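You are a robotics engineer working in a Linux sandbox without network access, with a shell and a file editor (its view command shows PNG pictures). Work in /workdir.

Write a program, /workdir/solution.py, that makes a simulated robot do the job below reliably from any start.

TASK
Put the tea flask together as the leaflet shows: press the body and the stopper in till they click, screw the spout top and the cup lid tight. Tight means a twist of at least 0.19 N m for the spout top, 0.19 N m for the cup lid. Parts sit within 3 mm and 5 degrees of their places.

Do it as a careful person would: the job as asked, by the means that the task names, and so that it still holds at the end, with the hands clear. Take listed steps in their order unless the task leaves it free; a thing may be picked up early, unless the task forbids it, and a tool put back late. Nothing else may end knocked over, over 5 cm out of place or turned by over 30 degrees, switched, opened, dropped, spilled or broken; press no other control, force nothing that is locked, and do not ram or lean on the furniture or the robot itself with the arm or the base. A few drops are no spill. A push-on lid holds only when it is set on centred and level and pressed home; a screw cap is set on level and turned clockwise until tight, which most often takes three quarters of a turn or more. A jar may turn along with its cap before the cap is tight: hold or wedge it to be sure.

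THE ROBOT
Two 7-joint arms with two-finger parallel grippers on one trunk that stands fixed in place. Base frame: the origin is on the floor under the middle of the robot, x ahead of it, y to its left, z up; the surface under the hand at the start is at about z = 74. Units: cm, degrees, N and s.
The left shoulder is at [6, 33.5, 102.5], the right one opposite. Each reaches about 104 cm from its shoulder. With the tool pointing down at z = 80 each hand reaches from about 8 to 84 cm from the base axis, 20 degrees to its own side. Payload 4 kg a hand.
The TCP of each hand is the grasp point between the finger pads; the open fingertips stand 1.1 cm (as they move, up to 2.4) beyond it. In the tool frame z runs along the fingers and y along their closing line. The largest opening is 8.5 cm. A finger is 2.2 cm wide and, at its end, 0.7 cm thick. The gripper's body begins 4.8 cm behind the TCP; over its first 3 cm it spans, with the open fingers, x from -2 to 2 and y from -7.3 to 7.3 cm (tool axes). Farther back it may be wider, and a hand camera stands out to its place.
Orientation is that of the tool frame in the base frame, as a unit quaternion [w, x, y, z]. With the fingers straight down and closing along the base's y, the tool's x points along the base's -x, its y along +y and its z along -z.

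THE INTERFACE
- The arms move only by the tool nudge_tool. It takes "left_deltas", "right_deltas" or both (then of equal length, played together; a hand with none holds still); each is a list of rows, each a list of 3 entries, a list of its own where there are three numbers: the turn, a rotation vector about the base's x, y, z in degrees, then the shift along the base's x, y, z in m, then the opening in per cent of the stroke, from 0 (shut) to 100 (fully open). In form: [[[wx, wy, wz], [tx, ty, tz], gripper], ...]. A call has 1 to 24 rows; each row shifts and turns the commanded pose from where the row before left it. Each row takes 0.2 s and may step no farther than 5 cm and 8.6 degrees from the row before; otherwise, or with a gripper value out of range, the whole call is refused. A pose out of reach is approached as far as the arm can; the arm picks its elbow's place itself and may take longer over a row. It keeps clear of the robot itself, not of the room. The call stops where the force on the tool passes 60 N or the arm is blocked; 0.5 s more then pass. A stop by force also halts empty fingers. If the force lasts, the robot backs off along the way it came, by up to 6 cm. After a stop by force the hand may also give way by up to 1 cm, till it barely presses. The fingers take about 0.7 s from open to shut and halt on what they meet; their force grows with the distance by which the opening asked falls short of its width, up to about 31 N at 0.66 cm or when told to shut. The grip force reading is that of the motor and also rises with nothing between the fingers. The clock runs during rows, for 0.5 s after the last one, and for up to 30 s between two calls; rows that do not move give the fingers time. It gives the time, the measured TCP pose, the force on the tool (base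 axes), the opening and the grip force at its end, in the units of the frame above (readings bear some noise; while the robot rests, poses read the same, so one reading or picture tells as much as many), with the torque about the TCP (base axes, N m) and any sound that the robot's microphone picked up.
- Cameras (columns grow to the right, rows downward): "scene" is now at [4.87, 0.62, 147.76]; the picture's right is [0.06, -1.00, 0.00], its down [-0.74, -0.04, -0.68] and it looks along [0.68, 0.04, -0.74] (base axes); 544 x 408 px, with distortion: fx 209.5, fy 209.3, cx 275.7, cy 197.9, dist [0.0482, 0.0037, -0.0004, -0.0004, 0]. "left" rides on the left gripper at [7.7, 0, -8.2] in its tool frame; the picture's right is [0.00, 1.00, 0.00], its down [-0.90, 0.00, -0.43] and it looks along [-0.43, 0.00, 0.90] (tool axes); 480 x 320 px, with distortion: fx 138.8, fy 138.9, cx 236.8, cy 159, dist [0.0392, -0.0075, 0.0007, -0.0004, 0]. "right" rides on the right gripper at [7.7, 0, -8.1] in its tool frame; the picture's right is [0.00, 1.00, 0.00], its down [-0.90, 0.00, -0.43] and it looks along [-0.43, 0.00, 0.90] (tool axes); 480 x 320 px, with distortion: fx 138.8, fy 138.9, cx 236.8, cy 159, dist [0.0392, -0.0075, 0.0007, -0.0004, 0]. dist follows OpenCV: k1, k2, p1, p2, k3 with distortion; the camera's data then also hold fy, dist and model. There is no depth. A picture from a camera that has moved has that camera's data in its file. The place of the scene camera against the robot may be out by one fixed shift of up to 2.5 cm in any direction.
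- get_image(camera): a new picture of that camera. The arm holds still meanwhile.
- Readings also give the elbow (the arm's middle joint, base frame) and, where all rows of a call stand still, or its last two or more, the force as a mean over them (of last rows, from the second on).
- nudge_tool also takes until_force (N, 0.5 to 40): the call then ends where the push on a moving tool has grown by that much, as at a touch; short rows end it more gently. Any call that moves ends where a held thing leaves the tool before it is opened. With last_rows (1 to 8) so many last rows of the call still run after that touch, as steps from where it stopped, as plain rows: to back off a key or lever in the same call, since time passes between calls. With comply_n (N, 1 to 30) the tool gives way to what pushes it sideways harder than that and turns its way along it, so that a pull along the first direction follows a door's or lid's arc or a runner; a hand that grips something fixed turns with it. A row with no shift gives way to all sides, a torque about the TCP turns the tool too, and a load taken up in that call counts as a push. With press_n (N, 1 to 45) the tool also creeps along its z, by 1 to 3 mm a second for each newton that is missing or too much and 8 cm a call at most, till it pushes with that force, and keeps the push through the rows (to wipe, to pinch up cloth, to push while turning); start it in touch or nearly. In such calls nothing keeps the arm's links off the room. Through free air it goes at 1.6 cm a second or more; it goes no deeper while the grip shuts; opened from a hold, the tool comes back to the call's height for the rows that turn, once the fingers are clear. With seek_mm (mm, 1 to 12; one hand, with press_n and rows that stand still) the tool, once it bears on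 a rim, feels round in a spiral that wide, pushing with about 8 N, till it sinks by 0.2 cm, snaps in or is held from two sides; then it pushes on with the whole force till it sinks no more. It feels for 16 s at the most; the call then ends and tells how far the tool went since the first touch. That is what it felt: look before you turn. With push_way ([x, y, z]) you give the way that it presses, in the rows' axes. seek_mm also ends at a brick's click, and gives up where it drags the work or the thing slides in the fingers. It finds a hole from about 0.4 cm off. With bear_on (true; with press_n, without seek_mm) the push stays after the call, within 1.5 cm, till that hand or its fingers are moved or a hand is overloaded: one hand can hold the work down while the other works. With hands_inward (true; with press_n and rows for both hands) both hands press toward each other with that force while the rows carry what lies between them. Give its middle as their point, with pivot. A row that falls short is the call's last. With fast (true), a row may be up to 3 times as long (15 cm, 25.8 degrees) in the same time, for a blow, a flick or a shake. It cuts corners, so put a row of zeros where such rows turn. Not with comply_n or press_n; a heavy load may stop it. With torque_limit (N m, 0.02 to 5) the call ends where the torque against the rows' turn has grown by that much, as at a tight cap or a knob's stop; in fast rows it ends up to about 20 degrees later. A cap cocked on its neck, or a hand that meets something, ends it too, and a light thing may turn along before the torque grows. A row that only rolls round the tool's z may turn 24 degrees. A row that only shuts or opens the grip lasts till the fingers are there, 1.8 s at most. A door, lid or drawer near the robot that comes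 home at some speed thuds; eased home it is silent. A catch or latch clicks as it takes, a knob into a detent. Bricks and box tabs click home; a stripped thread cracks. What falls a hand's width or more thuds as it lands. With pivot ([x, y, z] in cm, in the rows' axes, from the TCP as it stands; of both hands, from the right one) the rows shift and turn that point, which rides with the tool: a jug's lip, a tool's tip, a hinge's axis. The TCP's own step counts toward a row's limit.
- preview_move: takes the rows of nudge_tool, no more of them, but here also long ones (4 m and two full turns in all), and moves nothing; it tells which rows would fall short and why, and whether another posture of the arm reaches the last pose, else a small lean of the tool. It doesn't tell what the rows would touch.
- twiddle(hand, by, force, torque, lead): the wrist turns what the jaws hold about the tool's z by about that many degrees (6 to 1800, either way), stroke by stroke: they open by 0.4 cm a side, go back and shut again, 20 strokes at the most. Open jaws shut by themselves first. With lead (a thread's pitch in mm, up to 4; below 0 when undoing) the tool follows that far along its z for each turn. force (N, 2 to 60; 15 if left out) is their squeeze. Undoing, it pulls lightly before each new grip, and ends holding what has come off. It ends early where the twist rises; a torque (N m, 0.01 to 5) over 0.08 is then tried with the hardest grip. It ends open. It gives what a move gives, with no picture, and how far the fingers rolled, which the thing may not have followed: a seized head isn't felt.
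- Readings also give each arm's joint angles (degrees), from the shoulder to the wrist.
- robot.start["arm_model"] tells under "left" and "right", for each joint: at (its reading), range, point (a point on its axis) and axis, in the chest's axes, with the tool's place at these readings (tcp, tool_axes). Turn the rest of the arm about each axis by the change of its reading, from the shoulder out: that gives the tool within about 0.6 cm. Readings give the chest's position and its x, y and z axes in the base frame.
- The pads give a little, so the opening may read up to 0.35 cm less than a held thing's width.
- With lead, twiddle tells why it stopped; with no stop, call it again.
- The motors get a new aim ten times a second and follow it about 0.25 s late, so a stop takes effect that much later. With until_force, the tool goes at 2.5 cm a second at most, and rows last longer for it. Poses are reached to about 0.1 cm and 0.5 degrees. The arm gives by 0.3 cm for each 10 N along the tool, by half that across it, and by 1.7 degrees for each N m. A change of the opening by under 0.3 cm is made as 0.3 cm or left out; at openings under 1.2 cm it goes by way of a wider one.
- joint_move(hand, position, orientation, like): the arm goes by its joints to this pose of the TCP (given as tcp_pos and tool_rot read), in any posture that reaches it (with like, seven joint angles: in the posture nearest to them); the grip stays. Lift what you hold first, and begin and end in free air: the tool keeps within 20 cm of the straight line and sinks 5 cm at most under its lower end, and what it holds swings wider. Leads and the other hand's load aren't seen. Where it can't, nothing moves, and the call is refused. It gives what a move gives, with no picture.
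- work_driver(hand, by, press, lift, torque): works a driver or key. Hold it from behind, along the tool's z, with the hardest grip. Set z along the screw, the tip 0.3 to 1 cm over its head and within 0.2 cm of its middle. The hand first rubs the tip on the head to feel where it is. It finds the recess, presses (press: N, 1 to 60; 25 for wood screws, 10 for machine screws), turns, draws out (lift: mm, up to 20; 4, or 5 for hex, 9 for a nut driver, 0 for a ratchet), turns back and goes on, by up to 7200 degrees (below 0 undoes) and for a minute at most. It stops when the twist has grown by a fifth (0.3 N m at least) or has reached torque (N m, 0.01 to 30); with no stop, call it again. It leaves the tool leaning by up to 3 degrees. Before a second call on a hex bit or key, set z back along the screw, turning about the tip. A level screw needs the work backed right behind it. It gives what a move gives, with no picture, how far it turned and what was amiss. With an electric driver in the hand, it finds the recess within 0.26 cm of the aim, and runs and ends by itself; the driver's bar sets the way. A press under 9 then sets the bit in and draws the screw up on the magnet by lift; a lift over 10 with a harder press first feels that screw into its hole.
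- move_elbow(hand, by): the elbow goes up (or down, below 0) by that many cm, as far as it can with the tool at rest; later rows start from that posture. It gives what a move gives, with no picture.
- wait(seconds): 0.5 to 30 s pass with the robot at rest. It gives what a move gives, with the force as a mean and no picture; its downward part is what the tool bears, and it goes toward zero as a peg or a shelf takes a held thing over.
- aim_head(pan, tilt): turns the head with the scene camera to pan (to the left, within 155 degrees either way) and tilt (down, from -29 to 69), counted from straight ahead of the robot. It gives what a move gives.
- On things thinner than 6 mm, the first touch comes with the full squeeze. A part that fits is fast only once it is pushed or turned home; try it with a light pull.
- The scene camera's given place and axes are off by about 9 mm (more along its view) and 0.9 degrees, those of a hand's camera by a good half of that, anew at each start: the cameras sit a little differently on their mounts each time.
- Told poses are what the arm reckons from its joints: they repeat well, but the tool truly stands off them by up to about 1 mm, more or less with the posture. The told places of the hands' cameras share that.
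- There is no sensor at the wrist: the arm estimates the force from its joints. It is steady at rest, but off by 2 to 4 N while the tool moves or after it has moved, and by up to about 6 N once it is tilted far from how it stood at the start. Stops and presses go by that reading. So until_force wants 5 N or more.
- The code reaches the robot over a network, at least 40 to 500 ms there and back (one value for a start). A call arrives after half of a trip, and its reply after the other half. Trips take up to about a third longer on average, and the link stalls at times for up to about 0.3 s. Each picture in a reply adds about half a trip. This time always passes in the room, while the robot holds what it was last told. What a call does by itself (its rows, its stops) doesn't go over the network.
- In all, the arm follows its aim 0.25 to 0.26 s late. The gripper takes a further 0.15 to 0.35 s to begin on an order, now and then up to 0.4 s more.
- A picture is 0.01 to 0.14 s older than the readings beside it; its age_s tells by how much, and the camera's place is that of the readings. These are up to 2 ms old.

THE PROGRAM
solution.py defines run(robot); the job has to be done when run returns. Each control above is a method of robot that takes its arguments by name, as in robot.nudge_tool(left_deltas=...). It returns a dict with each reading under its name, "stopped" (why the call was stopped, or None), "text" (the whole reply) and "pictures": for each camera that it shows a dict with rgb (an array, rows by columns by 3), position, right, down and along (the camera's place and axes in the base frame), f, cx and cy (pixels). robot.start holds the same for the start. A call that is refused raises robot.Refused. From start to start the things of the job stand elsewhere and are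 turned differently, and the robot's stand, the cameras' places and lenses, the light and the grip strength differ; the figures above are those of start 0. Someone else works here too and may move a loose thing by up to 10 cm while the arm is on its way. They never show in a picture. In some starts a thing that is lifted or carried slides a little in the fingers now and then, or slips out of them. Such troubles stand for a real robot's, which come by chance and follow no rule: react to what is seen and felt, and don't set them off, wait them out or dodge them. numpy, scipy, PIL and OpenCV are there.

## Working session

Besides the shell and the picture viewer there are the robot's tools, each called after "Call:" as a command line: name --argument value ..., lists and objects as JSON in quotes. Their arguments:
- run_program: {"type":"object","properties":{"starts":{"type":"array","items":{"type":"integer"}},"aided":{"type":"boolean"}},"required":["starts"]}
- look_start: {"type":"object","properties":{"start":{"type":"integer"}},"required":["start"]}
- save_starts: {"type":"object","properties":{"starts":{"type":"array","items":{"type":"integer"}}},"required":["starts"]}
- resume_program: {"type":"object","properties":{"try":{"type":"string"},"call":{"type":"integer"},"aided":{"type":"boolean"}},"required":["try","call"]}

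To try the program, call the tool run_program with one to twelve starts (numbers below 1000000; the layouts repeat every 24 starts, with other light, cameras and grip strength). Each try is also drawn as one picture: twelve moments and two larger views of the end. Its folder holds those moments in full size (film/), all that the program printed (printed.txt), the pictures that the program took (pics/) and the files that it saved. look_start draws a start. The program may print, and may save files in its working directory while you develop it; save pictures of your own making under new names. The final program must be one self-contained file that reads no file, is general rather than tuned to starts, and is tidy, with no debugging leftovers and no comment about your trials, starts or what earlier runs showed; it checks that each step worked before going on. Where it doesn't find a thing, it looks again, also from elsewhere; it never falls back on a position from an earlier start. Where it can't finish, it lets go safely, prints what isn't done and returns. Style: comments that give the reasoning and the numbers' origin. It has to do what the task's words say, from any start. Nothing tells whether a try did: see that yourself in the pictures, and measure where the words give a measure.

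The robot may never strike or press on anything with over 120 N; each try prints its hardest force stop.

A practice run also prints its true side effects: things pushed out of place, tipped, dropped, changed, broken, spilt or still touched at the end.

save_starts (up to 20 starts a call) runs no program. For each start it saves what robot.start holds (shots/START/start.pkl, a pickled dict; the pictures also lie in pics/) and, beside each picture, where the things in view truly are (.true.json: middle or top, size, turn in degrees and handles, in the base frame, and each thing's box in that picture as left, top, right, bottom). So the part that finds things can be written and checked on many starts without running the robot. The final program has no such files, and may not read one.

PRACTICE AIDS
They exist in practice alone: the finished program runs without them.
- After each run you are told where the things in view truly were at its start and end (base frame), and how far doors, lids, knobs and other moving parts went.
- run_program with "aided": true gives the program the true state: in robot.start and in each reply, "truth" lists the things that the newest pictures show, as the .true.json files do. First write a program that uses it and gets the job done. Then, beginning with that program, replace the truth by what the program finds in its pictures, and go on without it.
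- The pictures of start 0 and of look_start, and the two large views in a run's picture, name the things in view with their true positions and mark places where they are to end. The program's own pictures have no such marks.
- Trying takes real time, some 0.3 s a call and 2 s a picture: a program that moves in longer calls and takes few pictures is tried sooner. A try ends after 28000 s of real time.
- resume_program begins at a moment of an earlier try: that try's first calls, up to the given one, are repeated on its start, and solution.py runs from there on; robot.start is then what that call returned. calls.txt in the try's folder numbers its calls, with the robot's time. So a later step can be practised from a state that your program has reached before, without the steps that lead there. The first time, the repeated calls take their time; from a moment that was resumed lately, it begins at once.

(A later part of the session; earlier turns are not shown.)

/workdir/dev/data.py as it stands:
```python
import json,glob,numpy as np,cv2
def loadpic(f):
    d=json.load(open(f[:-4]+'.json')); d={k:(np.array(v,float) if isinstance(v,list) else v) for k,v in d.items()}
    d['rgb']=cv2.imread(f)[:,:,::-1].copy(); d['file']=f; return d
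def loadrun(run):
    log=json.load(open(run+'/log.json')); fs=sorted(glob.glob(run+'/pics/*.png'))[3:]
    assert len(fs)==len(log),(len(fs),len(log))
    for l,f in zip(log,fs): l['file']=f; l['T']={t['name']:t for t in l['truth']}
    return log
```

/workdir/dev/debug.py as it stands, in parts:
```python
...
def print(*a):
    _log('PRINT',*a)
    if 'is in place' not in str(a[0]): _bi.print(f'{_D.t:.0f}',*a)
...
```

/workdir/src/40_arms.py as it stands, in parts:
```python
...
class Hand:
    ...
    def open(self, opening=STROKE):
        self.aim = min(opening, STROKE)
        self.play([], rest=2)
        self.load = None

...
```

View /workdir/runs/019_start4/film.png

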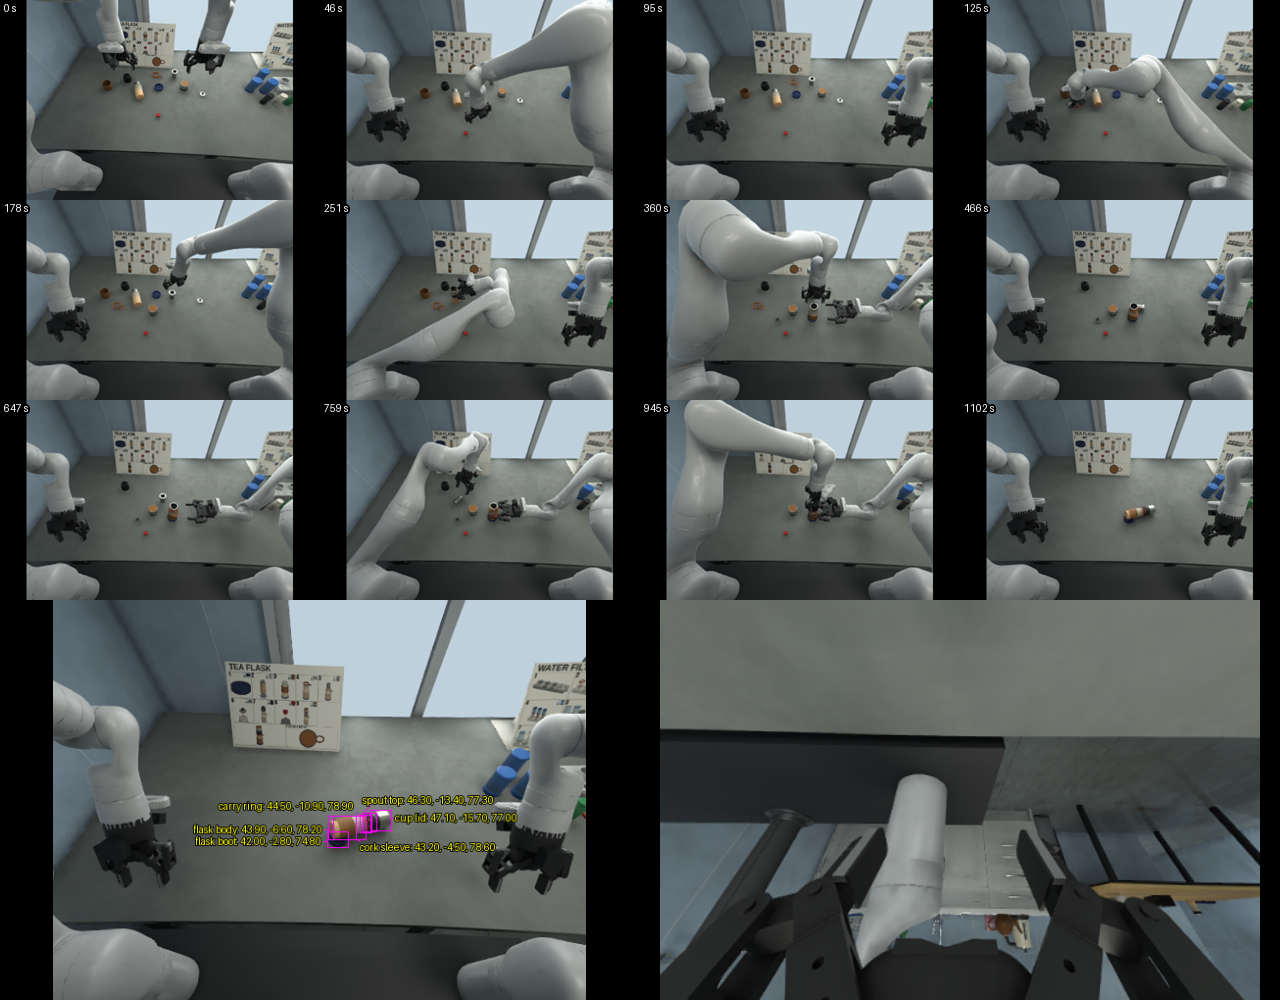

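```bash
cd /workdir; grep -v '   \. \|locate\|  pic\|      fit' runs/019_start4/log.txt | sed -n '20,200p' | cut -c1-170
```

```text
 145.3 c59 SET [46.5  7.  74. ] 0 [45.  0.]
 152.7 c62   record cup lid [46.5  7.  74. ] 0 2.0 err[-0.1 -0.1  0. ] tilt0
 155.9 c65 PICK tea basket right [71.07 -5.42 81.75] [23. 15.] 0.4
 168.6 c71 SET [58.5 -5.  74. ] 0 [28. 15.]
 175.2 c74   record tea basket [58.5 -5.  74. ] 0 2.0 err[0.1  0.   0.05] tilt0
 178.4 c77 PICK strainer lid right [ 56.14 -24.09  77.55] [11.  0.] 0.0
 190.4 c83 SET [40.5 16.  74. ] 0 [55.  0.]
 199.7 c86   record strainer lid [40.5 16.  74. ] 0 2.0 err[ 0.   -0.1   0.03] tilt0
 203.3 c89 PICK boot right [60.58  5.53 76.15] [36.  0.] 0.0
 215.2 c95 SET [43. -5. 74.] 0 [38. -0.]
 222.8 c98   record boot [43. -5. 74.] 0 2.0 err[ 0.  -0.1  0. ] tilt0
 225.6 c101 PICK body left [58.91 19.7  77.53] [ 17. -30.] 0.9
 243.7 c108 SET [55.5 19.  74. ] 0 [84. 60.]
 252.7 c111   record body [55.5 19.  74. ] 0 2.0 err[-0.1  0.   0. ] tilt0
 256.2 c114 PRINT the boot is in place
 256.2 c114 MOUNT body None
 278.4 c120 PICK body left [55.7  18.99 83.07] [-16.   0.] 0.0
 296.3 c128   flask [43.07 -4.93 74.  ] err[ 0.07 -0.03  0.  ] tilt0
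 297.9 c130   load [-0.07  0.    9.05] pitch 0.11 at [43.19 -4.95 76.89] err[ 0.08 -0.08 -0.01] tilt0
 300.8 c133   load [-0.07  0.    9.08] pitch 0.11 at [43.06 -4.94 75.85] err[ 0.06  0.03 -0.05] tilt0
 315.3 c139   LOSE body [43.07 -4.93 74.  ] [43.  -5.  80.6]
 315.3 c139 PRINT the left arm fell short: None
 319.5 c141   onflask [-0.02 -0.04  0.01] 0.04 [74.4, 86.8] 0
 319.5 c141   record flask [43.07 -4.93 74.  ] 0 0.2 err[0.07 0.07 0.  ] tilt0
 319.5 c141 PRINT the body is in place
 319.5 c141 MOUNT cork sleeve None
 319.5 c141 PICK cork sleeve left [59.42 40.44 78.93] [7. 0.] 0.0
 338.8 c149   flask [43.13 -5.01 74.  ] err[ 0.13 -0.01  0.  ] tilt0
 340.7 c151   load [ 0.03 -0.    4.93] pitch -0.11 at [43.27 -5.05 88.06] err[ 0.07 -0.05 -0.04] tilt0
 345.1 c154   load [0.02 0.   4.78] pitch -0.11 at [43.12 -5.04 84.75] err[ 0.12 -0.04  0.15] tilt0
 360.5 c161   LOSE cork sleeve [43.13 -5.01 74.  ] [43. -5. 78.]
 360.5 c162   onflask [ 0.09  0.   -0.01] 0.99 [75.6, 80.4] 0
 360.5 c162   record flask [43.13 -5.01 74.  ] 0 0.2 err[ 0.13 -0.01  0.  ] tilt0
 360.5 c162 PRINT the cork sleeve is in place
 360.5 c162 MOUNT carry ring None
 366.9 c166 PICK carry ring left [51.05 31.12 76.18] [54.  0.] 0.2
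 383.8 c174   flask [43.24 -4.99 74.  ] err[0.24 0.01 0.  ] tilt1
 385.6 c176   load [ 0.11 -0.    2.16] pitch -0.0 at [43.33 -4.92 88.16] err[ 0.11  0.01 -0.04] tilt0
 388.5 c179   load [0.13 0.   2.19] pitch -0.0 at [43.2  -5.   87.15] err[ 0.08  0.03 -0.05] tilt0
 399.1 c184   LOSE carry ring [43.24 -4.99 74.  ] [43.13 -5.03 84.6 ]
 399.1 c185   onflask [-0.02 -0.05 -0.02] 0.29 [84.2, 85.1] 1
 399.1 c185   record flask [43.24 -4.99 74.  ] 0 0.2 err[0.24 0.01 0.  ] tilt0
 399.1 c185 PRINT the carry ring is in place
 399.1 c185 MOUNT tea basket None
 399.1 c185 PICK tea basket left [58.44 -5.07 81.54] [-36.   0.] 0.0
 414.3 c193   flask [43.17 -4.98 74.  ] err[0.17 0.02 0.  ] tilt0
 415.9 c195   load [0.04 0.   7.51] pitch -0.11 at [43.27 -4.93 88.12] err[-1.83 -0.03 -0.83] tilt47
 418.8 c198   load [0.04 0.   7.51] pitch -0.11 at [43.15 -5.03 87.09] err[-1.85 -0.04 -0.86] tilt47
 430.6 c203   LOSE tea basket [43.17 -4.98 74.  ] [49.5 -9.6 76. ]
 430.6 c204   onflask None None [73.4, 78.5] 86
 430.6 c204 SEARCH tea basket [43.17 -4.98 74.  ] [49.5 -9.6 76. ]
 441.0 c208 SEARCH tea basket [102.14 -38.79  75.94] [49.5 -9.6 76. ]
 441.0 c208 SEARCH tea basket [103.85 -32.91  75.94] [49.5 -9.6 76. ]
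 465.8 c214 SEARCH tea basket [ 47.28 -10.49  75.94] [49.5 -9.6 76. ]
 484.9 c220   record tea basket [50.95 -6.7  75.73] 86 0.3 err[ 1.   -0.11 -0.06] tilt86
 484.9 c220 PICK tea basket right [ 49.86 -13.99  77.28] [-99. -30.] 1.3
 498.8 c226 SET [55.5  1.  74. ] 0 [-45.  56.]
 508.3 c229   record tea basket [55.5  1.  74. ] 0 2.0 err[-0.1  -0.1   0.05] tilt0
 511.5 c232 MOUNT tea basket None
 534.6 c241 PICK tea basket left [55.67  0.93 81.54] [-13.  -0.] 0.1
 551.3 c249   flask [43.2  -4.99 74.  ] err[0.1  0.01 0.  ] tilt0
 553.0 c251   load [ 0.12 -0.    7.52] pitch -0.23 at [43.2  -4.97 88.07] err[-1.9  -0.09 -0.88] tilt48
 554.9 c253   load [ 0.12 -0.    7.52] pitch -0.34 at [43.14 -4.95 87.15] err[-1.85 -0.07 -0.9 ] tilt48
 566.5 c258   LOSE tea basket [43.2  -4.99 74.  ] [49.5 -5.  77. ]
 566.5 c259   onflask None None [74.0, 80.1] 0
 566.5 c259 SEARCH tea basket [43.2  -4.99 74.  ] [49.5 -5.  77. ]
 575.0 c263   record tea basket [49.64 -5.01 74.  ] 0 0.3 err[ 0.14 -0.01  0.05] tilt0
 599.6 c271 PICK tea basket left [49.64 -5.01 81.54] [-1. -0.] 0.4
 614.4 c277 SET [55.5  1.  74. ] 0 [-33.   0.]
 622.2 c280   record tea basket [55.5  1.  74. ] 0 2.0 err[ 0.1  -0.1   0.05] tilt0
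 625.6 c283 MOUNT tea basket None
 653.0 c293 PICK tea basket left [55.5   1.12 81.54] [-13.  -0.] 0.1
 669.5 c301   flask [43.29 -4.95 74.  ] err[ 0.19 -0.05  0.  ] tilt0
 671.2 c303   load [ 0.1  -0.    7.58] pitch -0.11 at [43.33 -4.95 88.04] err[-1.96 -0.16 -0.81] tilt49
 673.2 c305   load [ 0.1  -0.    7.58] pitch -0.11 at [43.29 -4.96 87.16] err[-1.9  -0.17 -0.89] tilt49
 684.7 c310   LOSE tea basket [43.29 -4.95 74.  ] [53.2 -4.4 76. ]
 684.7 c311   onflask None None [72.8, 79.1] 86
 684.7 c311 SEARCH tea basket [43.29 -4.95 74.  ] [53.2 -4.4 76. ]
 693.9 c315   record tea basket [50.28 -5.03 75.73] 86 0.3 err[ 0.06 -0.   -0.06] tilt86
 693.9 c315 PICK tea basket left [56.6  -3.71 77.42] [12. -0.] 0.6
 708.2 c321 SET [52.11 19.38 75.73] 86 [-38.  -0.]
 716.2 c324   record tea basket [52.11 19.38 75.73] 86 2.0 err[0.   0.1  0.04] tilt86
 719.4 c327 PICK tea basket left [58.02 14.77 77.28] [-38. -30.] 1.6
 723.4 c329   LOSE tea basket [54.63 17.45 75.94] [54.5 17.4 75.9]
 723.4 c329 PRINT the tea basket isn't where it was
 728.0 c330 SEARCH tea basket [54.63 17.45 75.94] [54.5 17.4 75.9]
 737.2 c334   record tea basket [52.92 20.03 75.73] 86 0.3 err[0.61 0.52 0.04] tilt86
 737.2 c334 PICK tea basket left [58.23 14.92 77.28] [-44. -30.] 1.4
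 741.1 c336   LOSE tea basket [55.11 17.92 75.94] [54.5 17.4 75.9]
 741.1 c336 PRINT the tea basket isn't where it was
 745.7 c337 SEARCH tea basket [55.11 17.92 75.94] [54.5 17.4 75.9]
 754.8 c341   record tea basket [52.67 19.78 75.73] 86 0.3 err[0.35 0.25 0.04] tilt86
 754.8 c341 PICK tea basket left [57.94 14.63 77.28] [-44. -30.] 1.4
 768.0 c347 SET [55.5 17.5 74. ] 0 [62. 56.]
 777.2 c350   record tea basket [55.5 17.5 74. ] 0 2.0 err[0.   0.1  0.05] tilt0
 780.6 c353 MOUNT tea basket None
 780.6 c353 PICK tea basket left [55.59 17.31 81.54] [-18.  -0.] 0.0
 797.8 c361   flask [43.28 -4.95 74.  ] err[ 0.08 -0.05  0.  ] tilt0
 799.5 c363   load [-0.04  0.    7.57] pitch -0.11 at [43.28 -4.99 88.16] err[0.08 0.02 0.01] tilt0
 801.5 c365   load [-0.    0.    7.55] pitch -0.23 at [43.26 -4.94 87.1 ] err[ 0.05 -0.03  0.05] tilt0
 814.9 c370   LOSE tea basket [43.28 -4.95 74.  ] [43.2 -5.  84.7]
 814.9 c371   onflask [0.09 0.03 0.05] 0.69 [81.6, 87.7] 0
 814.9 c371   record flask [43.28 -4.95 74.  ] 0 0.2 err[ 0.08 -0.05  0.  ] tilt0
 814.9 c371 PRINT the tea basket is in place
 814.9 c371 MOUNT strainer lid None
 814.9 c371 PICK strainer lid left [40.53 16.   77.55] [-27.  -0.] 0.1
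 832.6 c379   flask [43.4  -4.96 74.  ] err[ 0.2  -0.06  0.  ] tilt0
 834.3 c381   load [0.11 0.   3.5 ] pitch 0.11 at [43.53 -4.94 89.01] err[ 0.23 -0.05  0.04] tilt0
 837.2 c384   load [0.11 0.   3.5 ] pitch 0.11 at [43.41 -4.96 88.01] err[0.21 0.03 0.04] tilt1
 846.2 c389   LOSE strainer lid [43.4  -4.96 74.  ] [43.3 -5.  88.2]
 846.2 c390   onflask [ 0.04 -0.02  0.03] 0.08 [87.1, 89.2] 0
 846.2 c390   record flask [43.4  -4.96 74.  ] 0 0.2 err[ 0.2  -0.06  0.  ] tilt0
 846.2 c390 PRINT the strainer lid is in place
 846.2 c390 MOUNT spout top None
 846.2 c390 PICK spout top left [66.89 28.36 77.21] [-5.  0.] 0.0
 866.4 c398   flask [43.27 -5.18 74.  ] err[ 0.07 -0.28  0.  ] tilt1
 868.1 c400   load [-0.03 -0.    3.15] pitch -0.23 at [43.32 -5.25 90.52] err[0.13 0.04 0.02] tilt1
 874.2 c405   load [-0.24 -0.    3.19] pitch 1.21 at [43.05 -5.21 87.99] err[ 0.02 -0.02 -0.01] tilt1
 948.9 c415   LOSE spout top [43.27 -5.18 74.  ] [43.2 -5.  87.9]
 948.9 c416   onflask [-0.03 -0.01 -0.02] 0.23 [85.1, 90.7] 0
 948.9 c416   record flask [43.27 -5.18 74.  ] 0 0.2 err[ 0.07 -0.18  0.  ] tilt0
 948.9 c416 PRINT the spout top is in place
 948.9 c416 MOUNT stopper None
 948.9 c416 PICK stopper left [32.22 10.46 77.36] [-41.  -0.] 0.4
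 965.6 c424   flask [43.29 -4.97 74.  ] err[0.09 0.03 0.  ] tilt0
 967.5 c426   load [-0.03 -0.    3.2 ] pitch 0.0 at [43.31 -4.91 91.94] err[ 0.11 -0.    0.04] tilt1
 969.5 c428   load [-0.01 -0.    3.22] pitch 0.0 at [43.32 -4.93 91.09] err[ 0.12 -0.02  0.09] tilt1
 982.6 c433   LOSE stopper [43.29 -4.97 74.  ] [43.1 -4.9 90.9]
 982.6 c433 PRINT the left arm fell short: None
 986.6 c435   onflask [-0.03 -0.   -0.03] 0.46 [89.9, 91.9] 0
 986.6 c435   record flask [43.29 -4.97 74.  ] 0 0.2 err[0.09 0.03 0.  ] tilt0
 986.6 c435 PRINT the stopper is in place
 986.6 c435 MOUNT cup lid None
 986.6 c435 PICK cup lid left [46.7   7.05 78.22] [-53.   0.] 0.1
1003.7 c443   flask [43.31 -5.11 74.  ] err[ 0.11 -0.11  0.  ] tilt1
1005.6 c445   load [0.   0.   4.14] pitch 0.0 at [43.48 -5.   93.14] err[0.15 0.   0.04] tilt0
1010.9 c449   load [-0.01  0.    4.11] pitch 0.0 at [43.29 -5.16 90.45] err[ 0.07 -0.05  0.05] tilt0
1081.5 c456   LOSE cup lid [43.31 -5.11 74.  ] [43.2 -5.  90.3]
1081.5 c457   onflask [-0.01 -0.07  0.12] 0.11 [87.9, 92.7] 0
1081.5 c457   record flask [43.31 -5.11 74.  ] 0 0.2 err[ 0.11 -0.11  0.  ] tilt0
1081.5 c457 PRINT the cup lid is in place
1102.0 c463 PRINT the flask is together
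```

```bash
cd /workdir; python3 dev/lp.py 2 1.5 019_start5:40 019_start5:42 019_start5:38 019_start5:43
```

```text
(no output)
```

View /workdir/tmp/a.png

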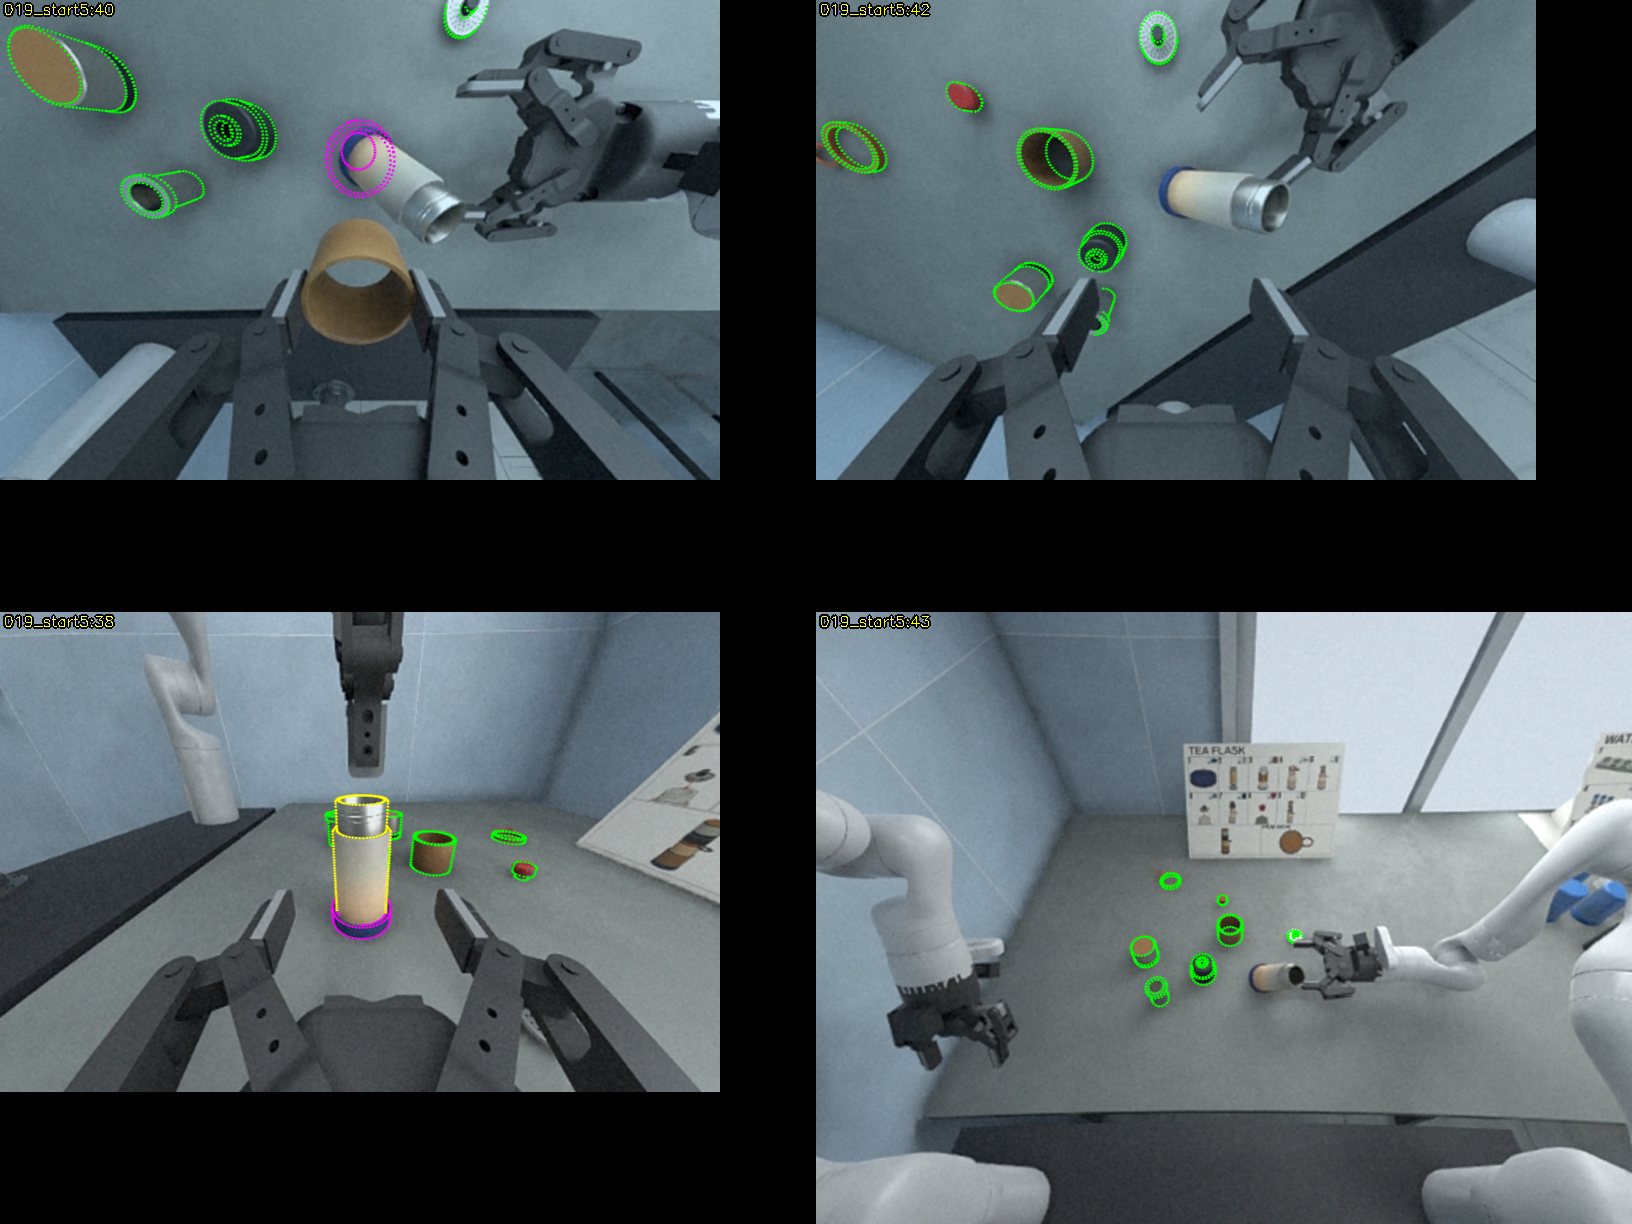

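```bash
cd /workdir; sed -n '/c398   flask/,$p' runs/019_start4/log.txt | grep -v 'locate\|      fit' | cut -c1-300
```

```text
 866.4 c398   flask [43.27 -5.18 74.  ] err[ 0.07 -0.28  0.  ] tilt1
 868.1 c399    . nudge l 4  [43.36, -5.26, 93.67] F [-0.4, -0.2, -0.4] w 5.5 q [50, 36, 7, 77, -4, 68, -42]  
 868.1 c400   pic 98 right call 400
 868.1 c400   load [-0.03 -0.    3.15] pitch -0.23 at [43.32 -5.25 90.52] err[0.13 0.04 0.02] tilt1
 869.6 c401    . nudge l 2  [43.34, -5.17, 93.74] F [-0.1, 0.1, -1.1] w 5.5 q [50, 36, 7, 77, -4, 68, -42]  
 870.6 c402    . nudge l 2  [43.33, -5.15, 93.6] F [-0.2, 0.5, -0.5] w 5.5 q [50, 36, 7, 77, -4, 68, -42]  
 871.6 c403    . nudge l 2  [43.32, -5.17, 93.7] F [-0.4, 0.6, -1.2] w 5.5 q [50, 36, 7, 77, -4, 68, -42]  
 874.2 c404    . nudge l 10 {'until_force': 10.0} [43.3, -5.22, 91.18] F [0.0, -1.3, -0.4] w 5.5 q [50, 37, 8, 79, -6, 64, -41]  
 874.2 c405   pic 99 right call 405
 874.2 c405   load [-0.24 -0.    3.19] pitch 1.21 at [43.05 -5.21 87.99] err[ 0.02 -0.02 -0.01] tilt1
 875.6 c406    . nudge l 2  [43.39, -5.18, 91.25] F [0.6, -0.6, -0.3] w 5.5 q [51, 36, 9, 81, -5, 62, -42]  
 878.8 c407    . nudge l 13 {'until_force': 6.0} [43.39, -5.15, 90.29] F [1.2, -0.4, 0.1] w 5.5 q [51, 37, 9, 82, -5, 60, -42]  
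 881.0 c408    . nudge l 8 {'until_force': 6.0} [43.36, -5.08, 89.1] F [-0.8, 1.7, 3.7] w 5.5 q [51, 38, 8, 83, -5, 59, -42]  
 883.2 c409    . nudge l 2  [43.35, -5.07, 89.1] F [1.5, -1.3, -1.1] w 6.36 q [51, 38, 8, 83, -5, 59, -42]  
 884.2 c410    . nudge l 2  [43.31, -5.24, 88.78] F [0.8, -1.0, -1.1] w 6.36 q [50, 38, 8, 82, -6, 60, -41]  
 885.1 c411    . nudge l 2  [43.3, -5.15, 89.01] F [0.9, -0.6, -0.9] w 6.36 q [50, 38, 8, 82, -6, 60, -41]  
 945.1 c412    . twidd l 0 {'by': 900} [43.19, -5.0, 88.38] F [0.4, 0.0, -0.3] w 6.79 q [30, 42, -28, 81, 21, 62, 66] the twist at the wrist rose to the torque asked for ['fingers rolled: 715.0', 'strokes: 6']
 946.1 c413    . nudge l 2  [43.19, -5.0, 88.38] F [0.4, 0.0, -0.3] w 6.79 q [30, 42, -28, 81, 21, 62, 66]  
 947.3 c414    . nudge l 3  [43.26, -4.97, 89.92] F [0.9, -0.7, -1.5] w 6.79 q [30, 41, -28, 80, 20, 64, 67]  
 948.9 c415    . nudge l 5  [43.18, -4.93, 96.89] F [-0.2, -1.3, -0.3] w 6.79 q [30, 37, -30, 73, 18, 74, 68]  
 948.9 c415   LOSE spout top [43.27 -5.18 74.  ] [43.2 -5.  87.9]
 948.9 c416   pic 100 right call 416
 948.9 c416   onflask [-0.03 -0.01 -0.02] 0.23 [85.1, 90.7] 0
 948.9 c416   record flask [43.27 -5.18 74.  ] 0 0.2 err[ 0.07 -0.18  0.  ] tilt0
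 948.9 c416 PRINT the spout top is in place
 948.9 c416 MOUNT stopper None
 948.9 c416 PICK stopper left [32.22 10.46 77.36] [-41.  -0.] 0.4
 953.5 c417    . nudge l 17  [32.18, 10.49, 82.39] F [1.0, 1.6, -0.9] w 8.5 q [35, 26, -7, 123, 7, 32, -6]  
 953.5 c418   pic 101 left call 418
 955.9 c419    . nudge l 4  [32.19, 10.48, 82.42] F [1.0, 1.6, -0.8] w 4.41 q [35, 26, -7, 123, 7, 32, -6]  
 959.1 c420    . nudge l 13 {'until_force': 10.0} [32.21, 10.43, 77.32] F [1.1, 0.4, -0.6] w 4.41 q [37, 34, -5, 125, 8, 22, -7]  
 960.7 c421    . nudge l 2  [32.2, 10.44, 77.32] F [1.1, 0.5, -0.6] w 2.38 q [37, 34, -5, 125, 8, 22, -7]  
 962.0 c422    . nudge l 4  [32.2, 10.48, 79.41] F [-0.2, 0.4, -0.5] w 2.38 q [36, 31, -6, 124, 8, 26, -7]  
 965.6 c423    . nudge l 14  [38.87, -5.27, 95.31] F [0.7, 1.6, -1.5] w 2.38 q [52, 31, 4, 82, -3, 67, -47]  
 965.6 c424   pic 102 left call 424
 965.6 c424   flask [43.29 -4.97 74.  ] err[0.09 0.03 0.  ] tilt0
 967.5 c425    . nudge l 4  [43.34, -4.9, 95.14] F [0.3, 0.1, -0.9] w 2.38 q [48, 34, 5, 76, -3, 69, -43]  
 967.5 c426   pic 103 right call 426
 967.5 c426   load [-0.03 -0.    3.2 ] pitch 0.0 at [43.31 -4.91 91.94] err[ 0.11 -0.    0.04] tilt1
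 969.5 c427    . nudge l 5 {'until_force': 10.0} [43.33, -4.92, 94.31] F [-0.2, 0.0, -1.1] w 2.38 q [48, 35, 5, 77, -3, 68, -43]  
 969.5 c428   pic 104 right call 428
 969.5 c428   load [-0.01 -0.    3.22] pitch 0.0 at [43.32 -4.93 91.09] err[ 0.12 -0.02  0.09] tilt1
 973.2 c429    . nudge l 13 {'until_force': 6.0} [43.36, -4.97, 93.37] F [-0.6, -0.5, -0.7] w 2.38 q [48, 35, 5, 78, -3, 67, -43]  
 974.6 c430    . nudge l 4 {'until_force': 6.0} [43.37, -5.01, 93.3] F [-1.2, 0.4, 4.3] w 2.38 q [48, 35, 4, 78, -3, 66, -43]  
 979.1 c431    . nudge l 20 {'until_force': 35.0} [43.45, -5.09, 92.94] F [-5.8, 4.4, 34.6] w 2.3 q [48, 35, 4, 79, -3, 65, -43]  ['heard: snap']
 981.4 c432    . nudge l 2  [43.33, -5.0, 92.97] F [-0.1, -0.2, -0.9] w 3.78 q [48, 35, 4, 79, -3, 65, -43]  
 982.6 c433    . nudge l 3  [43.35, -4.99, 92.33] F [1.9, -0.5, 1.4] w 3.82 q [48, 36, 4, 79, -3, 65, -43]  
 982.6 c433   LOSE stopper [43.29 -4.97 74.  ] [43.1 -4.9 90.9]
 982.6 c433 PRINT the left arm fell short: None
 986.6 c434    . nudge l 10 {'until_force': 20.0} [43.31, -4.93, 100.21] F [1.6, -0.8, -2.0] w 3.78 q [48, 32, 4, 70, -2, 78, -43]  
 986.6 c435   pic 105 right call 435
 986.6 c435   onflask [-0.03 -0.   -0.03] 0.46 [89.9, 91.9] 0
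 986.6 c435   record flask [43.29 -4.97 74.  ] 0 0.2 err[0.09 0.03 0.  ] tilt0
 986.6 c435 PRINT the stopper is in place
 986.6 c435 MOUNT cup lid None
 986.6 c435 PICK cup lid left [46.7   7.05 78.22] [-53.   0.] 0.1
 991.4 c436    . nudge l 15  [46.72, 7.04, 83.17] F [-0.1, -0.2, 0.2] w 8.5 q [28, 38, -7, 96, 6, 46, 16]  
 991.4 c437   pic 106 left call 437
 993.7 c438    . nudge l 4  [46.73, 7.04, 83.2] F [-0.1, -0.2, 0.2] w 7.45 q [28, 38, -7, 96, 6, 46, 16]  
 996.8 c439    . nudge l 13 {'until_force': 10.0} [46.68, 7.04, 78.13] F [0.6, 0.1, 1.8] w 7.45 q [28, 43, -6, 98, 6, 39, 15]  
 998.7 c440    . nudge l 2  [46.7, 7.04, 78.16] F [0.6, 0.1, 1.8] w 5.38 q [28, 43, -6, 98, 6, 40, 15]  
1000.1 c441    . nudge l 4  [46.73, 7.05, 80.15] F [0.8, 0.2, -2.3] w 5.38 q [28, 41, -6, 97, 6, 42, 15]  
1003.7 c442    . nudge l 15  [37.38, -4.96, 97.42] F [1.2, 0.5, -0.8] w 5.38 q [53, 28, 5, 83, -3, 69, -48]  
1003.7 c443   pic 107 left call 443
1003.7 c443   flask [43.31 -5.11 74.  ] err[ 0.11 -0.11  0.  ] tilt1
1005.6 c444    . nudge l 5  [43.48, -5.0, 97.28] F [1.3, -0.8, -1.2] w 5.38 q [50, 34, 8, 74, -4, 73, -42]  
1005.6 c445   pic 108 right call 445
1005.6 c445   load [0.   0.   4.14] pitch 0.0 at [43.48 -5.   93.14] err[0.15 0.   0.04] tilt0
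1007.1 c446    . nudge l 2  [43.22, -5.16, 97.29] F [1.1, -0.4, -1.4] w 5.38 q [50, 34, 8, 74, -4, 73, -42]  
1008.1 c447    . nudge l 2  [43.33, -5.16, 97.25] F [1.0, -0.3, -1.6] w 5.38 q [50, 34, 8, 74, -4, 73, -42]  
1010.9 c448    . nudge l 11 {'until_force': 10.0} [43.3, -5.15, 94.56] F [1.5, 0.3, 1.0] w 5.38 q [50, 35, 7, 77, -4, 69, -42]  
1010.9 c449   pic 109 right call 449
1010.9 c449   load [-0.01  0.    4.11] pitch 0.0 at [43.29 -5.16 90.45] err[ 0.07 -0.05  0.05] tilt0
1014.7 c450    . nudge l 13 {'until_force': 6.0} [43.3, -5.12, 93.62] F [0.9, -0.9, 1.8] w 5.38 q [50, 35, 7, 78, -5, 67, -42]  
1016.7 c451    . nudge l 7 {'until_force': 6.0} [43.36, -5.1, 92.81] F [0.4, 1.3, 4.5] w 5.38 q [50, 36, 7, 78, -4, 66, -42]  
1018.5 c452    . nudge l 2  [43.35, -5.1, 92.81] F [1.3, -0.7, 0.3] w 6.32 q [50, 36, 7, 78, -4, 66, -42]  
1077.7 c453    . twidd l 0 {'by': 900} [43.18, -5.01, 92.15] F [1.0, -0.7, -1.2] w 6.79 q [30, 39, -27, 78, 18, 67, 65] the twist at the wrist rose to the torque asked for ['fingers rolled: 716.0', 'strokes: 6']
1078.7 c454    . nudge l 2  [43.18, -5.02, 92.16] F [0.9, -0.7, -1.4] w 6.79 q [30, 39, -27, 78, 18, 67, 65]  
1079.9 c455    . nudge l 3  [43.19, -4.99, 93.65] F [0.8, 1.0, -4.0] w 6.79 q [30, 38, -28, 77, 18, 69, 66]  
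1081.5 c456    . nudge l 5  [43.22, -4.96, 100.65] F [1.7, -0.9, -1.1] w 6.79 q [30, 35, -28, 68, 16, 80, 68]  
1081.5 c456   LOSE cup lid [43.31 -5.11 74.  ] [43.2 -5.  90.3]
1081.5 c457   pic 110 right call 457
1081.5 c457   onflask [-0.01 -0.07  0.12] 0.11 [87.9, 92.7] 0
1081.5 c457   record flask [43.31 -5.11 74.  ] 0 0.2 err[ 0.11 -0.11  0.  ] tilt0
1081.5 c457 PRINT the cup lid is in place
1087.1 c458    . nudge l 22  [22.51, 39.06, 90.96] F [0.5, 0.2, 0.2] w 6.79 q [-3, 18, 10, 124, 4, 68, 11]  
1088.7 c459    . nudge r 2  [43.37, -5.8, 82.25] F [-0.4, 1.2, -0.2] w 8.5 q [-18, 77, -15, 110, 103, -74, 3]  
1090.2 c460    . nudge r 5  [43.35, -10.84, 82.25] F [-0.5, 1.4, 0.1] w 8.5 q [-23, 76, -12, 109, 109, -78, 1]  
1092.4 c461    . nudge r 8  [43.36, -16.77, 101.13] F [-0.7, 1.0, -0.2] w 8.5 q [-31, 48, -13, 115, 114, -88, -19]  
1101.0 c462    . joint r 0  [22.53, -38.99, 91.0] F [2.9, 0.1, 0.1] w 8.5 q [-9, 18, 2, 124, 5, 68, 8]  ['heard: pop']
1102.0 c463    . nudge r 2  [22.54, -39.0, 90.99] F [2.7, 0.0, 0.1] w 8.5 q [-9, 18, 2, 124, 5, 68, 8]  
1102.0 c463 PRINT the flask is together
```

```bash
cd /workdir; n=$(grep -n 'MOUNT carry ring' runs/019_start7/log.txt | head -1 | cut -d: -f1); sed -n "$n,+50p" runs/019_start7/log.txt | grep -v 'locate' | cut -c1-200; echo; n=$(grep -n 'MOUNT strainer lid' runs/019_start2/log.txt | head -1 | cut -d: -f1); sed -n "$n,+50p" runs/019_start2/log.txt | grep -v 'locate' | cut -c1-200
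```

```text
 328.1 c143 MOUNT carry ring None
 328.1 c144   pic 38 right call 144
 328.1 c144       fit take_station flask [ 0.22 -0.08 -0.02] tilt 0.0 m 0.62 s 1.0
 330.3 c145    . nudge r 4  [42.6, -8.36, 82.24] F [-2.7, 1.5, 4.2] w 8.51 q [-20, 76, -13, 111, 106, -76, 3]  
 332.5 c146    . nudge r 8 {'until_force': 10.0} [42.63, -5.35, 82.35] F [-3.3, 1.5, 3.0] w 8.51 q [-17, 77, -15, 112, 102, -74, 4]  
 334.8 c147    . nudge r 2  [42.62, -5.36, 82.37] F [-3.1, 0.9, 2.8] w 5.12 q [-17, 77, -15, 112, 102, -74, 4]  
 334.8 c147 PICK carry ring left [67.86 17.81 76.18] [-57.  -0.] 0.1
 338.7 c148    . nudge l 17  [67.88, 17.79, 81.17] F [-1.2, 0.4, 0.1] w 8.51 q [14, 57, 1, 58, -1, 65, 43]  
 338.7 c149   pic 39 left call 149
 340.4 c150    . nudge l 4  [67.75, 17.9, 81.18] F [-0.7, -0.3, 0.1] w 7.39 q [14, 57, 1, 59, -1, 64, 44]  
 343.5 c151    . nudge l 13 {'until_force': 10.0} [67.77, 17.88, 76.1] F [-0.8, -0.2, -0.9] w 7.39 q [14, 60, 1, 60, 0, 59, 43]  
 345.6 c152    . nudge l 2  [67.78, 17.88, 76.14] F [-0.9, -0.2, -0.9] w 5.29 q [14, 60, 1, 60, 0, 59, 43]  
 346.9 c153    . nudge l 4  [67.78, 17.91, 78.19] F [-0.6, -1.2, -0.7] w 5.29 q [14, 59, 1, 60, 0, 61, 43]  
 351.3 c154    . nudge l 19  [36.36, -4.66, 90.16] F [-1.5, -0.2, 0.1] w 5.29 q [61, 32, 16, 92, -10, 58, -42]  
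 351.3 c155   pic 40 left call 155
 351.3 c155       fit sight_flask flask [ 0.1  -0.24 -0.  ] tilt 0.0 m 0.29 s 0.99
 351.3 c155   flask [42.46 -4.82 74.  ] err[-0.04 -0.82 -0.5 ] tilt10
 353.1 c156    . nudge l 5  [42.44, -4.82, 90.18] F [-0.5, -0.9, -1.0] w 5.29 q [55, 37, 15, 83, -11, 62, -37]  
 353.1 c157   pic 41 right call 157
 353.1 c157       fit side_picture flask [ 0.14 -0.07  0.12] tilt 0.0 m 0.35 s 0.32
 353.1 c157       fit sight_load carry ring [-0.02 -0.   -0.09] tilt 0.27 m 0.77 s 0.41
 353.1 c157       fit sight_load carry ring [-0.02 -0.    0.41] tilt 0.25 m 0.77 s 0.41
 353.1 c157       fit sight_load carry ring [ 0.   -0.    0.07] tilt 0.72 m 0.21 s 0.4
 353.1 c157       fit sight_load carry ring [ 0.11 -0.   -0.07] tilt 4.44 m 0.33 s 0.42
 353.1 c157   load [0.02 0.   2.23] pitch -0.34 at [42.44 -4.82 87.95] err[-0.08  0.08 -0.15] tilt0
 354.7 c158    . nudge l 4 {'until_force': 10.0} [42.46, -4.84, 89.42] F [-1.1, -0.1, -0.9] w 5.29 q [55, 37, 15, 83, -11, 61, -37]  
 354.7 c159   pic 42 right call 159
 354.7 c159       fit side_picture flask [ 0.16 -0.15  0.18] tilt 0.0 m 0.36 s 0.23
 354.7 c159       fit sight_load carry ring [-0.05  0.   -0.03] tilt 0.08 m 0.71 s 0.43
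 354.7 c159       fit sight_load carry ring [-0.03  0.    0.17] tilt 0.05 m 0.34 s 0.42
 354.7 c159       fit sight_load carry ring [-0.05 -0.   -0.04] tilt 3.97 m 0.22 s 0.39
 354.7 c159       fit sight_load carry ring [ 0.04 -0.   -0.19] tilt 0.34 m 0.28 s 0.41
 354.7 c159   load [-0.03 -0.    2.26] pitch -0.23 at [42.42 -4.84 87.16] err[-0.1   0.06 -0.14] tilt0
 357.1 c160    . nudge l 13 {'until_force': 6.0} [42.52, -4.85, 89.27] F [-0.8, -0.1, -0.1] w 5.29 q [56, 38, 17, 83, -12, 61, -36] stopped in row 8 (left hand): the force on the tool changed by as mu
 358.3 c161    . nudge l 3  [42.42, -4.84, 89.99] F [-1.3, -0.2, -1.0] w 5.29 q [56, 37, 17, 83, -12, 62, -37]  
 359.3 c162    . nudge l 2  [42.54, -4.71, 89.96] F [-1.4, 0.1, -0.8] w 5.29 q [55, 37, 17, 83, -12, 62, -36]  
 360.4 c163    . nudge l 3 {'until_force': 10.0} [42.57, -4.74, 89.46] F [-1.3, 0.6, -0.3] w 5.29 q [55, 37, 16, 83, -12, 61, -36]  
 360.4 c164   pic 43 right call 164
 360.4 c164       fit side_picture flask [ 0.17 -0.12  0.15] tilt 0.0 m 0.37 s 0.23
 360.4 c164       fit sight_load carry ring [0.01 0.   0.05] tilt 0.05 m 0.72 s 0.41
 360.4 c164       fit sight_load carry ring [0.03 0.   0.4 ] tilt 4.07 m 0.49 s 0.43
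 360.4 c164       fit sight_load carry ring [-0.14 -0.   -0.1 ] tilt 0.23 m 0.26 s 0.42
 360.4 c164       fit sight_load carry ring [ 0.08 -0.   -0.09] tilt 0.43 m 0.31 s 0.41
 360.4 c164   load [-0.03 -0.    2.21] pitch -0.34 at [42.53 -4.74 87.25] err[-0.09  0.06 -0.05] tilt0
 361.7 c165    . nudge l 2  [42.47, -4.72, 89.34] F [-1.5, 0.2, 0.1] w 5.29 q [56, 37, 16, 84, -12, 61, -36]  
 363.7 c166    . nudge l 13 {'until_force': 6.0} [42.49, -4.73, 89.27] F [-0.9, 0.4, 0.4] w 5.29 q [56, 37, 16, 84, -12, 60, -36] stopped in row 7 (left hand): the force on the tool changed by as much
 364.9 c167    . nudge l 3  [42.51, -4.75, 89.94] F [-1.2, 0.7, -0.3] w 5.29 q [56, 37, 16, 83, -12, 61, -37]  
 365.8 c168    . nudge l 2  [42.38, -4.89, 89.93] F [-1.3, 0.4, -0.7] w 5.29 q [56, 37, 16, 83, -11, 61, -37]  
 366.8 c169    . nudge l 2  [42.55, -4.89, 89.96] F [-0.9, -0.1, -0.8] w 5.29 q [56, 37, 16, 83, -12, 62, -37]  

 500.2 c221 MOUNT strainer lid None
 500.2 c221 PICK strainer lid left [58.51 -6.41 77.55] [-37.  -0.] 0.0
 505.1 c222    . nudge l 14  [58.59, -6.43, 82.57] F [0.6, -0.5, 0.6] w 8.53 q [35, 59, -4, 50, 3, 71, -1]  
 505.1 c223   pic 55 left call 223
 507.6 c224    . nudge l 4  [58.33, -6.25, 82.55] F [1.0, -0.3, 1.0] w 3.16 q [35, 59, -4, 51, 4, 70, -1]  
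 510.9 c225    . nudge l 13 {'until_force': 10.0} [58.43, -6.2, 77.53] F [0.7, -0.8, -0.4] w 3.16 q [35, 62, -4, 53, 4, 64, -1]  
 512.6 c226    . nudge l 2  [58.43, -6.2, 77.54] F [0.6, -0.8, -0.4] w 1.19 q [35, 62, -4, 53, 4, 64, -1]  
 514.1 c227    . nudge l 4  [58.45, -6.23, 79.57] F [-0.9, -1.2, -0.3] w 1.19 q [35, 61, -4, 53, 4, 67, -1]  
 517.4 c228    . nudge l 14  [38.05, -4.75, 92.01] F [0.1, -1.3, 0.4] w 0.0 q [52, 32, 4, 88, -2, 61, -48] stopped in row 13 (left hand): the held thing left the tool; the commanded pose is now the me
 517.4 c228 PRINT the strainer lid slipped out of the fingers
 517.4 c228   LOSE strainer lid [38.05 -4.75 92.01] [43.3 -5.2 87.6]
 518.9 c229    . nudge l 2  [38.1, -4.72, 92.0] F [0.4, -0.8, 0.8] w 2.0 q [52, 32, 4, 87, -2, 61, -48]  
 523.1 c230    . nudge l 10 {'until_force': 20.0} [38.05, -4.7, 100.05] F [1.0, -0.4, -0.5] w 2.0 q [52, 27, 4, 79, -2, 74, -48]  
 523.1 c230 SEARCH strainer lid [38.05 -4.75 92.01] [43.3 -5.2 87.6]
 527.0 c231    . nudge l 12  [37.46, -4.01, 93.99] F [-0.7, -0.6, -0.1] w 8.53 q [44, 30, -8, 87, 5, 63, -4]  
 527.0 c232   pic 56 left call 232
 534.0 c233    . nudge l 19  [22.47, 38.92, 91.02] F [-0.6, 0.2, 2.2] w 8.53 q [1, 18, 15, 124, 3, 67, 13]  
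 534.0 c234   pic 57 scene call 234
 534.0 c234 SEARCH strainer lid [102.9  -47.16  75.02] [43.3 -5.2 87.6]
 534.0 c234 SEARCH strainer lid [103.03 -49.98  75.03] [43.3 -5.2 87.6]
 543.5 c235    . nudge r 2  [43.2, -5.73, 82.31] F [2.4, 2.5, -1.1] w 8.53 q [-18, 77, -15, 111, 103, -74, 4]  
 545.2 c236    . nudge r 5  [43.18, -10.74, 82.28] F [1.6, 2.2, -0.4] w 8.53 q [-23, 76, -12, 109, 109, -78, 1]  
 547.5 c237    . nudge r 8  [43.14, -16.76, 101.0] F [1.7, 2.1, 0.3] w 8.53 q [-31, 48, -13, 116, 114, -88, -19]  
 556.2 c238    . joint r 0  [22.48, -38.95, 90.99] F [-1.1, 1.8, -0.9] w 8.53 q [-7, 18, 4, 124, 5, 68, 8]  
 557.3 c239    . nudge r 2  [22.49, -38.95, 90.98] F [-1.1, 1.9, -0.8] w 8.53 q [-7, 18, 4, 124, 5, 68, 8]  
 557.3 c240   pic 58 scene call 240
 557.3 c240 SEARCH strainer lid [102.69 -47.18  75.02] [43.2 -5.5 87.6]
 571.1 c241    . nudge r 24  [90.96, -38.05, 87.57] F [0.6, 2.0, 0.2] w 8.53 q [18, 68, 34, 44, 2, 40, -52]  
 572.3 c242    . nudge r 2  [90.96, -38.1, 87.46] F [0.6, 2.0, 0.7] w 8.53 q [18, 68, 34, 44, 2, 40, -52]  
 572.3 c243   pic 59 right call 243
 579.2 c244    . nudge r 9  [90.1, -45.31, 87.77] F [1.2, 2.1, 0.1] w 8.53 q [-12, 58, -8, 61, 18, 17, -12]  
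 579.2 c245   pic 60 right call 245
 579.2 c245 SEARCH strainer lid [103.02 -50.02  75.02] [43.2 -5.5 87.6]
 583.3 c246    . nudge r 9  [91.6, -40.47, 87.49] F [0.3, 1.1, 0.2] w 8.53 q [14, 69, 32, 40, 6, 42, -54]  
 583.3 c247   pic 61 right call 247
 590.0 c248    . nudge r 6  [93.01, -38.9, 87.79] F [0.9, 3.3, 0.7] w 8.53 q [14, 71, 31, 34, 5, 46, -52]  
 590.0 c249   pic 62 right call 249
 593.3 c250    . nudge r 6  [93.03, -38.79, 87.77] F [1.0, 2.8, 1.7] w 8.53 q [14, 71, 31, 34, 5, 46, -53]  
 593.3 c251   pic 63 right call 251
 593.3 c251 SEARCH strainer lid [38. 32. 74.] [43.2 -5.5 87.6]
 600.1 c252    . nudge r 24  [22.45, -39.01, 91.07] F [-0.9, 0.3, 0.0] w 8.53 q [-10, 18, 1, 124, 6, 68, 8]  
 601.4 c253    . nudge r 3  [22.49, -38.97, 90.99] F [-1.5, 0.2, -1.3] w 8.53 q [-10, 18, 1, 124, 6, 68, 8]  
 604.9 c254    . nudge l 14  [37.46, 31.17, 94.07] F [0.2, -0.6, 0.2] w 8.53 q [25, 9, 25, 119, -5, 53, -54]  
 604.9 c255   pic 64 left call 255
 604.9 c255 SEARCH strainer lid [38. 12. 74.] [43.2 -5.5 87.6]
 611.1 c256    . nudge l 17  [37.13, 12.57, 93.91] F [0.4, -0.5, 0.1] w 8.53 q [34, 16, 1, 109, 0, 55, 1]  
 611.1 c257   pic 65 left call 257
 611.1 c257 SEARCH strainer lid [38. -8. 74.] [43.2 -5.5 87.6]
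 617.6 c258    . nudge l 15  [22.52, 39.02, 91.0] F [0.1, -0.3, 1.1] w 8.53 q [6, 19, 21, 124, 1, 68, 15]  
 621.5 c259    . nudge r 16  [37.19, -8.7, 94.04] F [-0.7, 0.2, 0.7] w 8.53 q [23, 20, -19, 105, 8, 56, -7]  
```

```bash
cd /workdir; ls tmp/*.py dev; python3 -c "
import pickle
s=pickle.load(open('shots/1/start.pkl','rb'))
print(s['arm_model']['right'])"
```

```text
tmp/calib.py
tmp/col.py
tmp/e1.py
tmp/g.py
tmp/p1.py
tmp/p2.py
tmp/prof.py
tmp/t.py
tmp/t1.py
tmp/t2.py
tmp/t3.py
tmp/tab.py

dev:
brief.py
build.sh
cam.py
data.py
debug.py
ed.py
exp3.py
exp4.py
exp5.py
exp6.py
exp7.py
exp8.py
exp_base.py
kin.py
lp.py
mont.py
vt.py
{'at': [25.44, 17.3, 55.27, 88.53, -14.26, 81.63, -149.31], 'range': [[-175.0, 175.0], [-126.0, 126.0], [-175.0, 175.0], [2.0, 145.0], [-175.0, 175.0], [-117.0, 117.0], [-175.0, 175.0]], 'point': [[6.0, -33.0, -12.84], [6.23, -33.49, 0.0], [12.16, -31.37, 20.09], [18.1, -28.14, 40.02], [36.13, -38.13, 36.84], [45.15, -43.46, 35.3], [45.16, -43.46, 18.56]], 'axis': [[0.0, 0.0, 1.0], [-0.4296, 0.903, 0.0], [-0.2686, -0.1278, -0.9547], [0.4638, 0.8515, -0.2445], [-0.8508, 0.5051, 0.145], [0.5104, 0.86, -0.0007], [-0.0001, 0.0009, 1.0]], 'slides': [False, False, False, False, False, False, False], 'tcp': [45.17, -43.47, 4.35], 'tool_axes': [[-1.0, 0.0, -0.0001], [0.0, 1.0, -0.0009], [0.0001, -0.0009, -1.0]]}
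```

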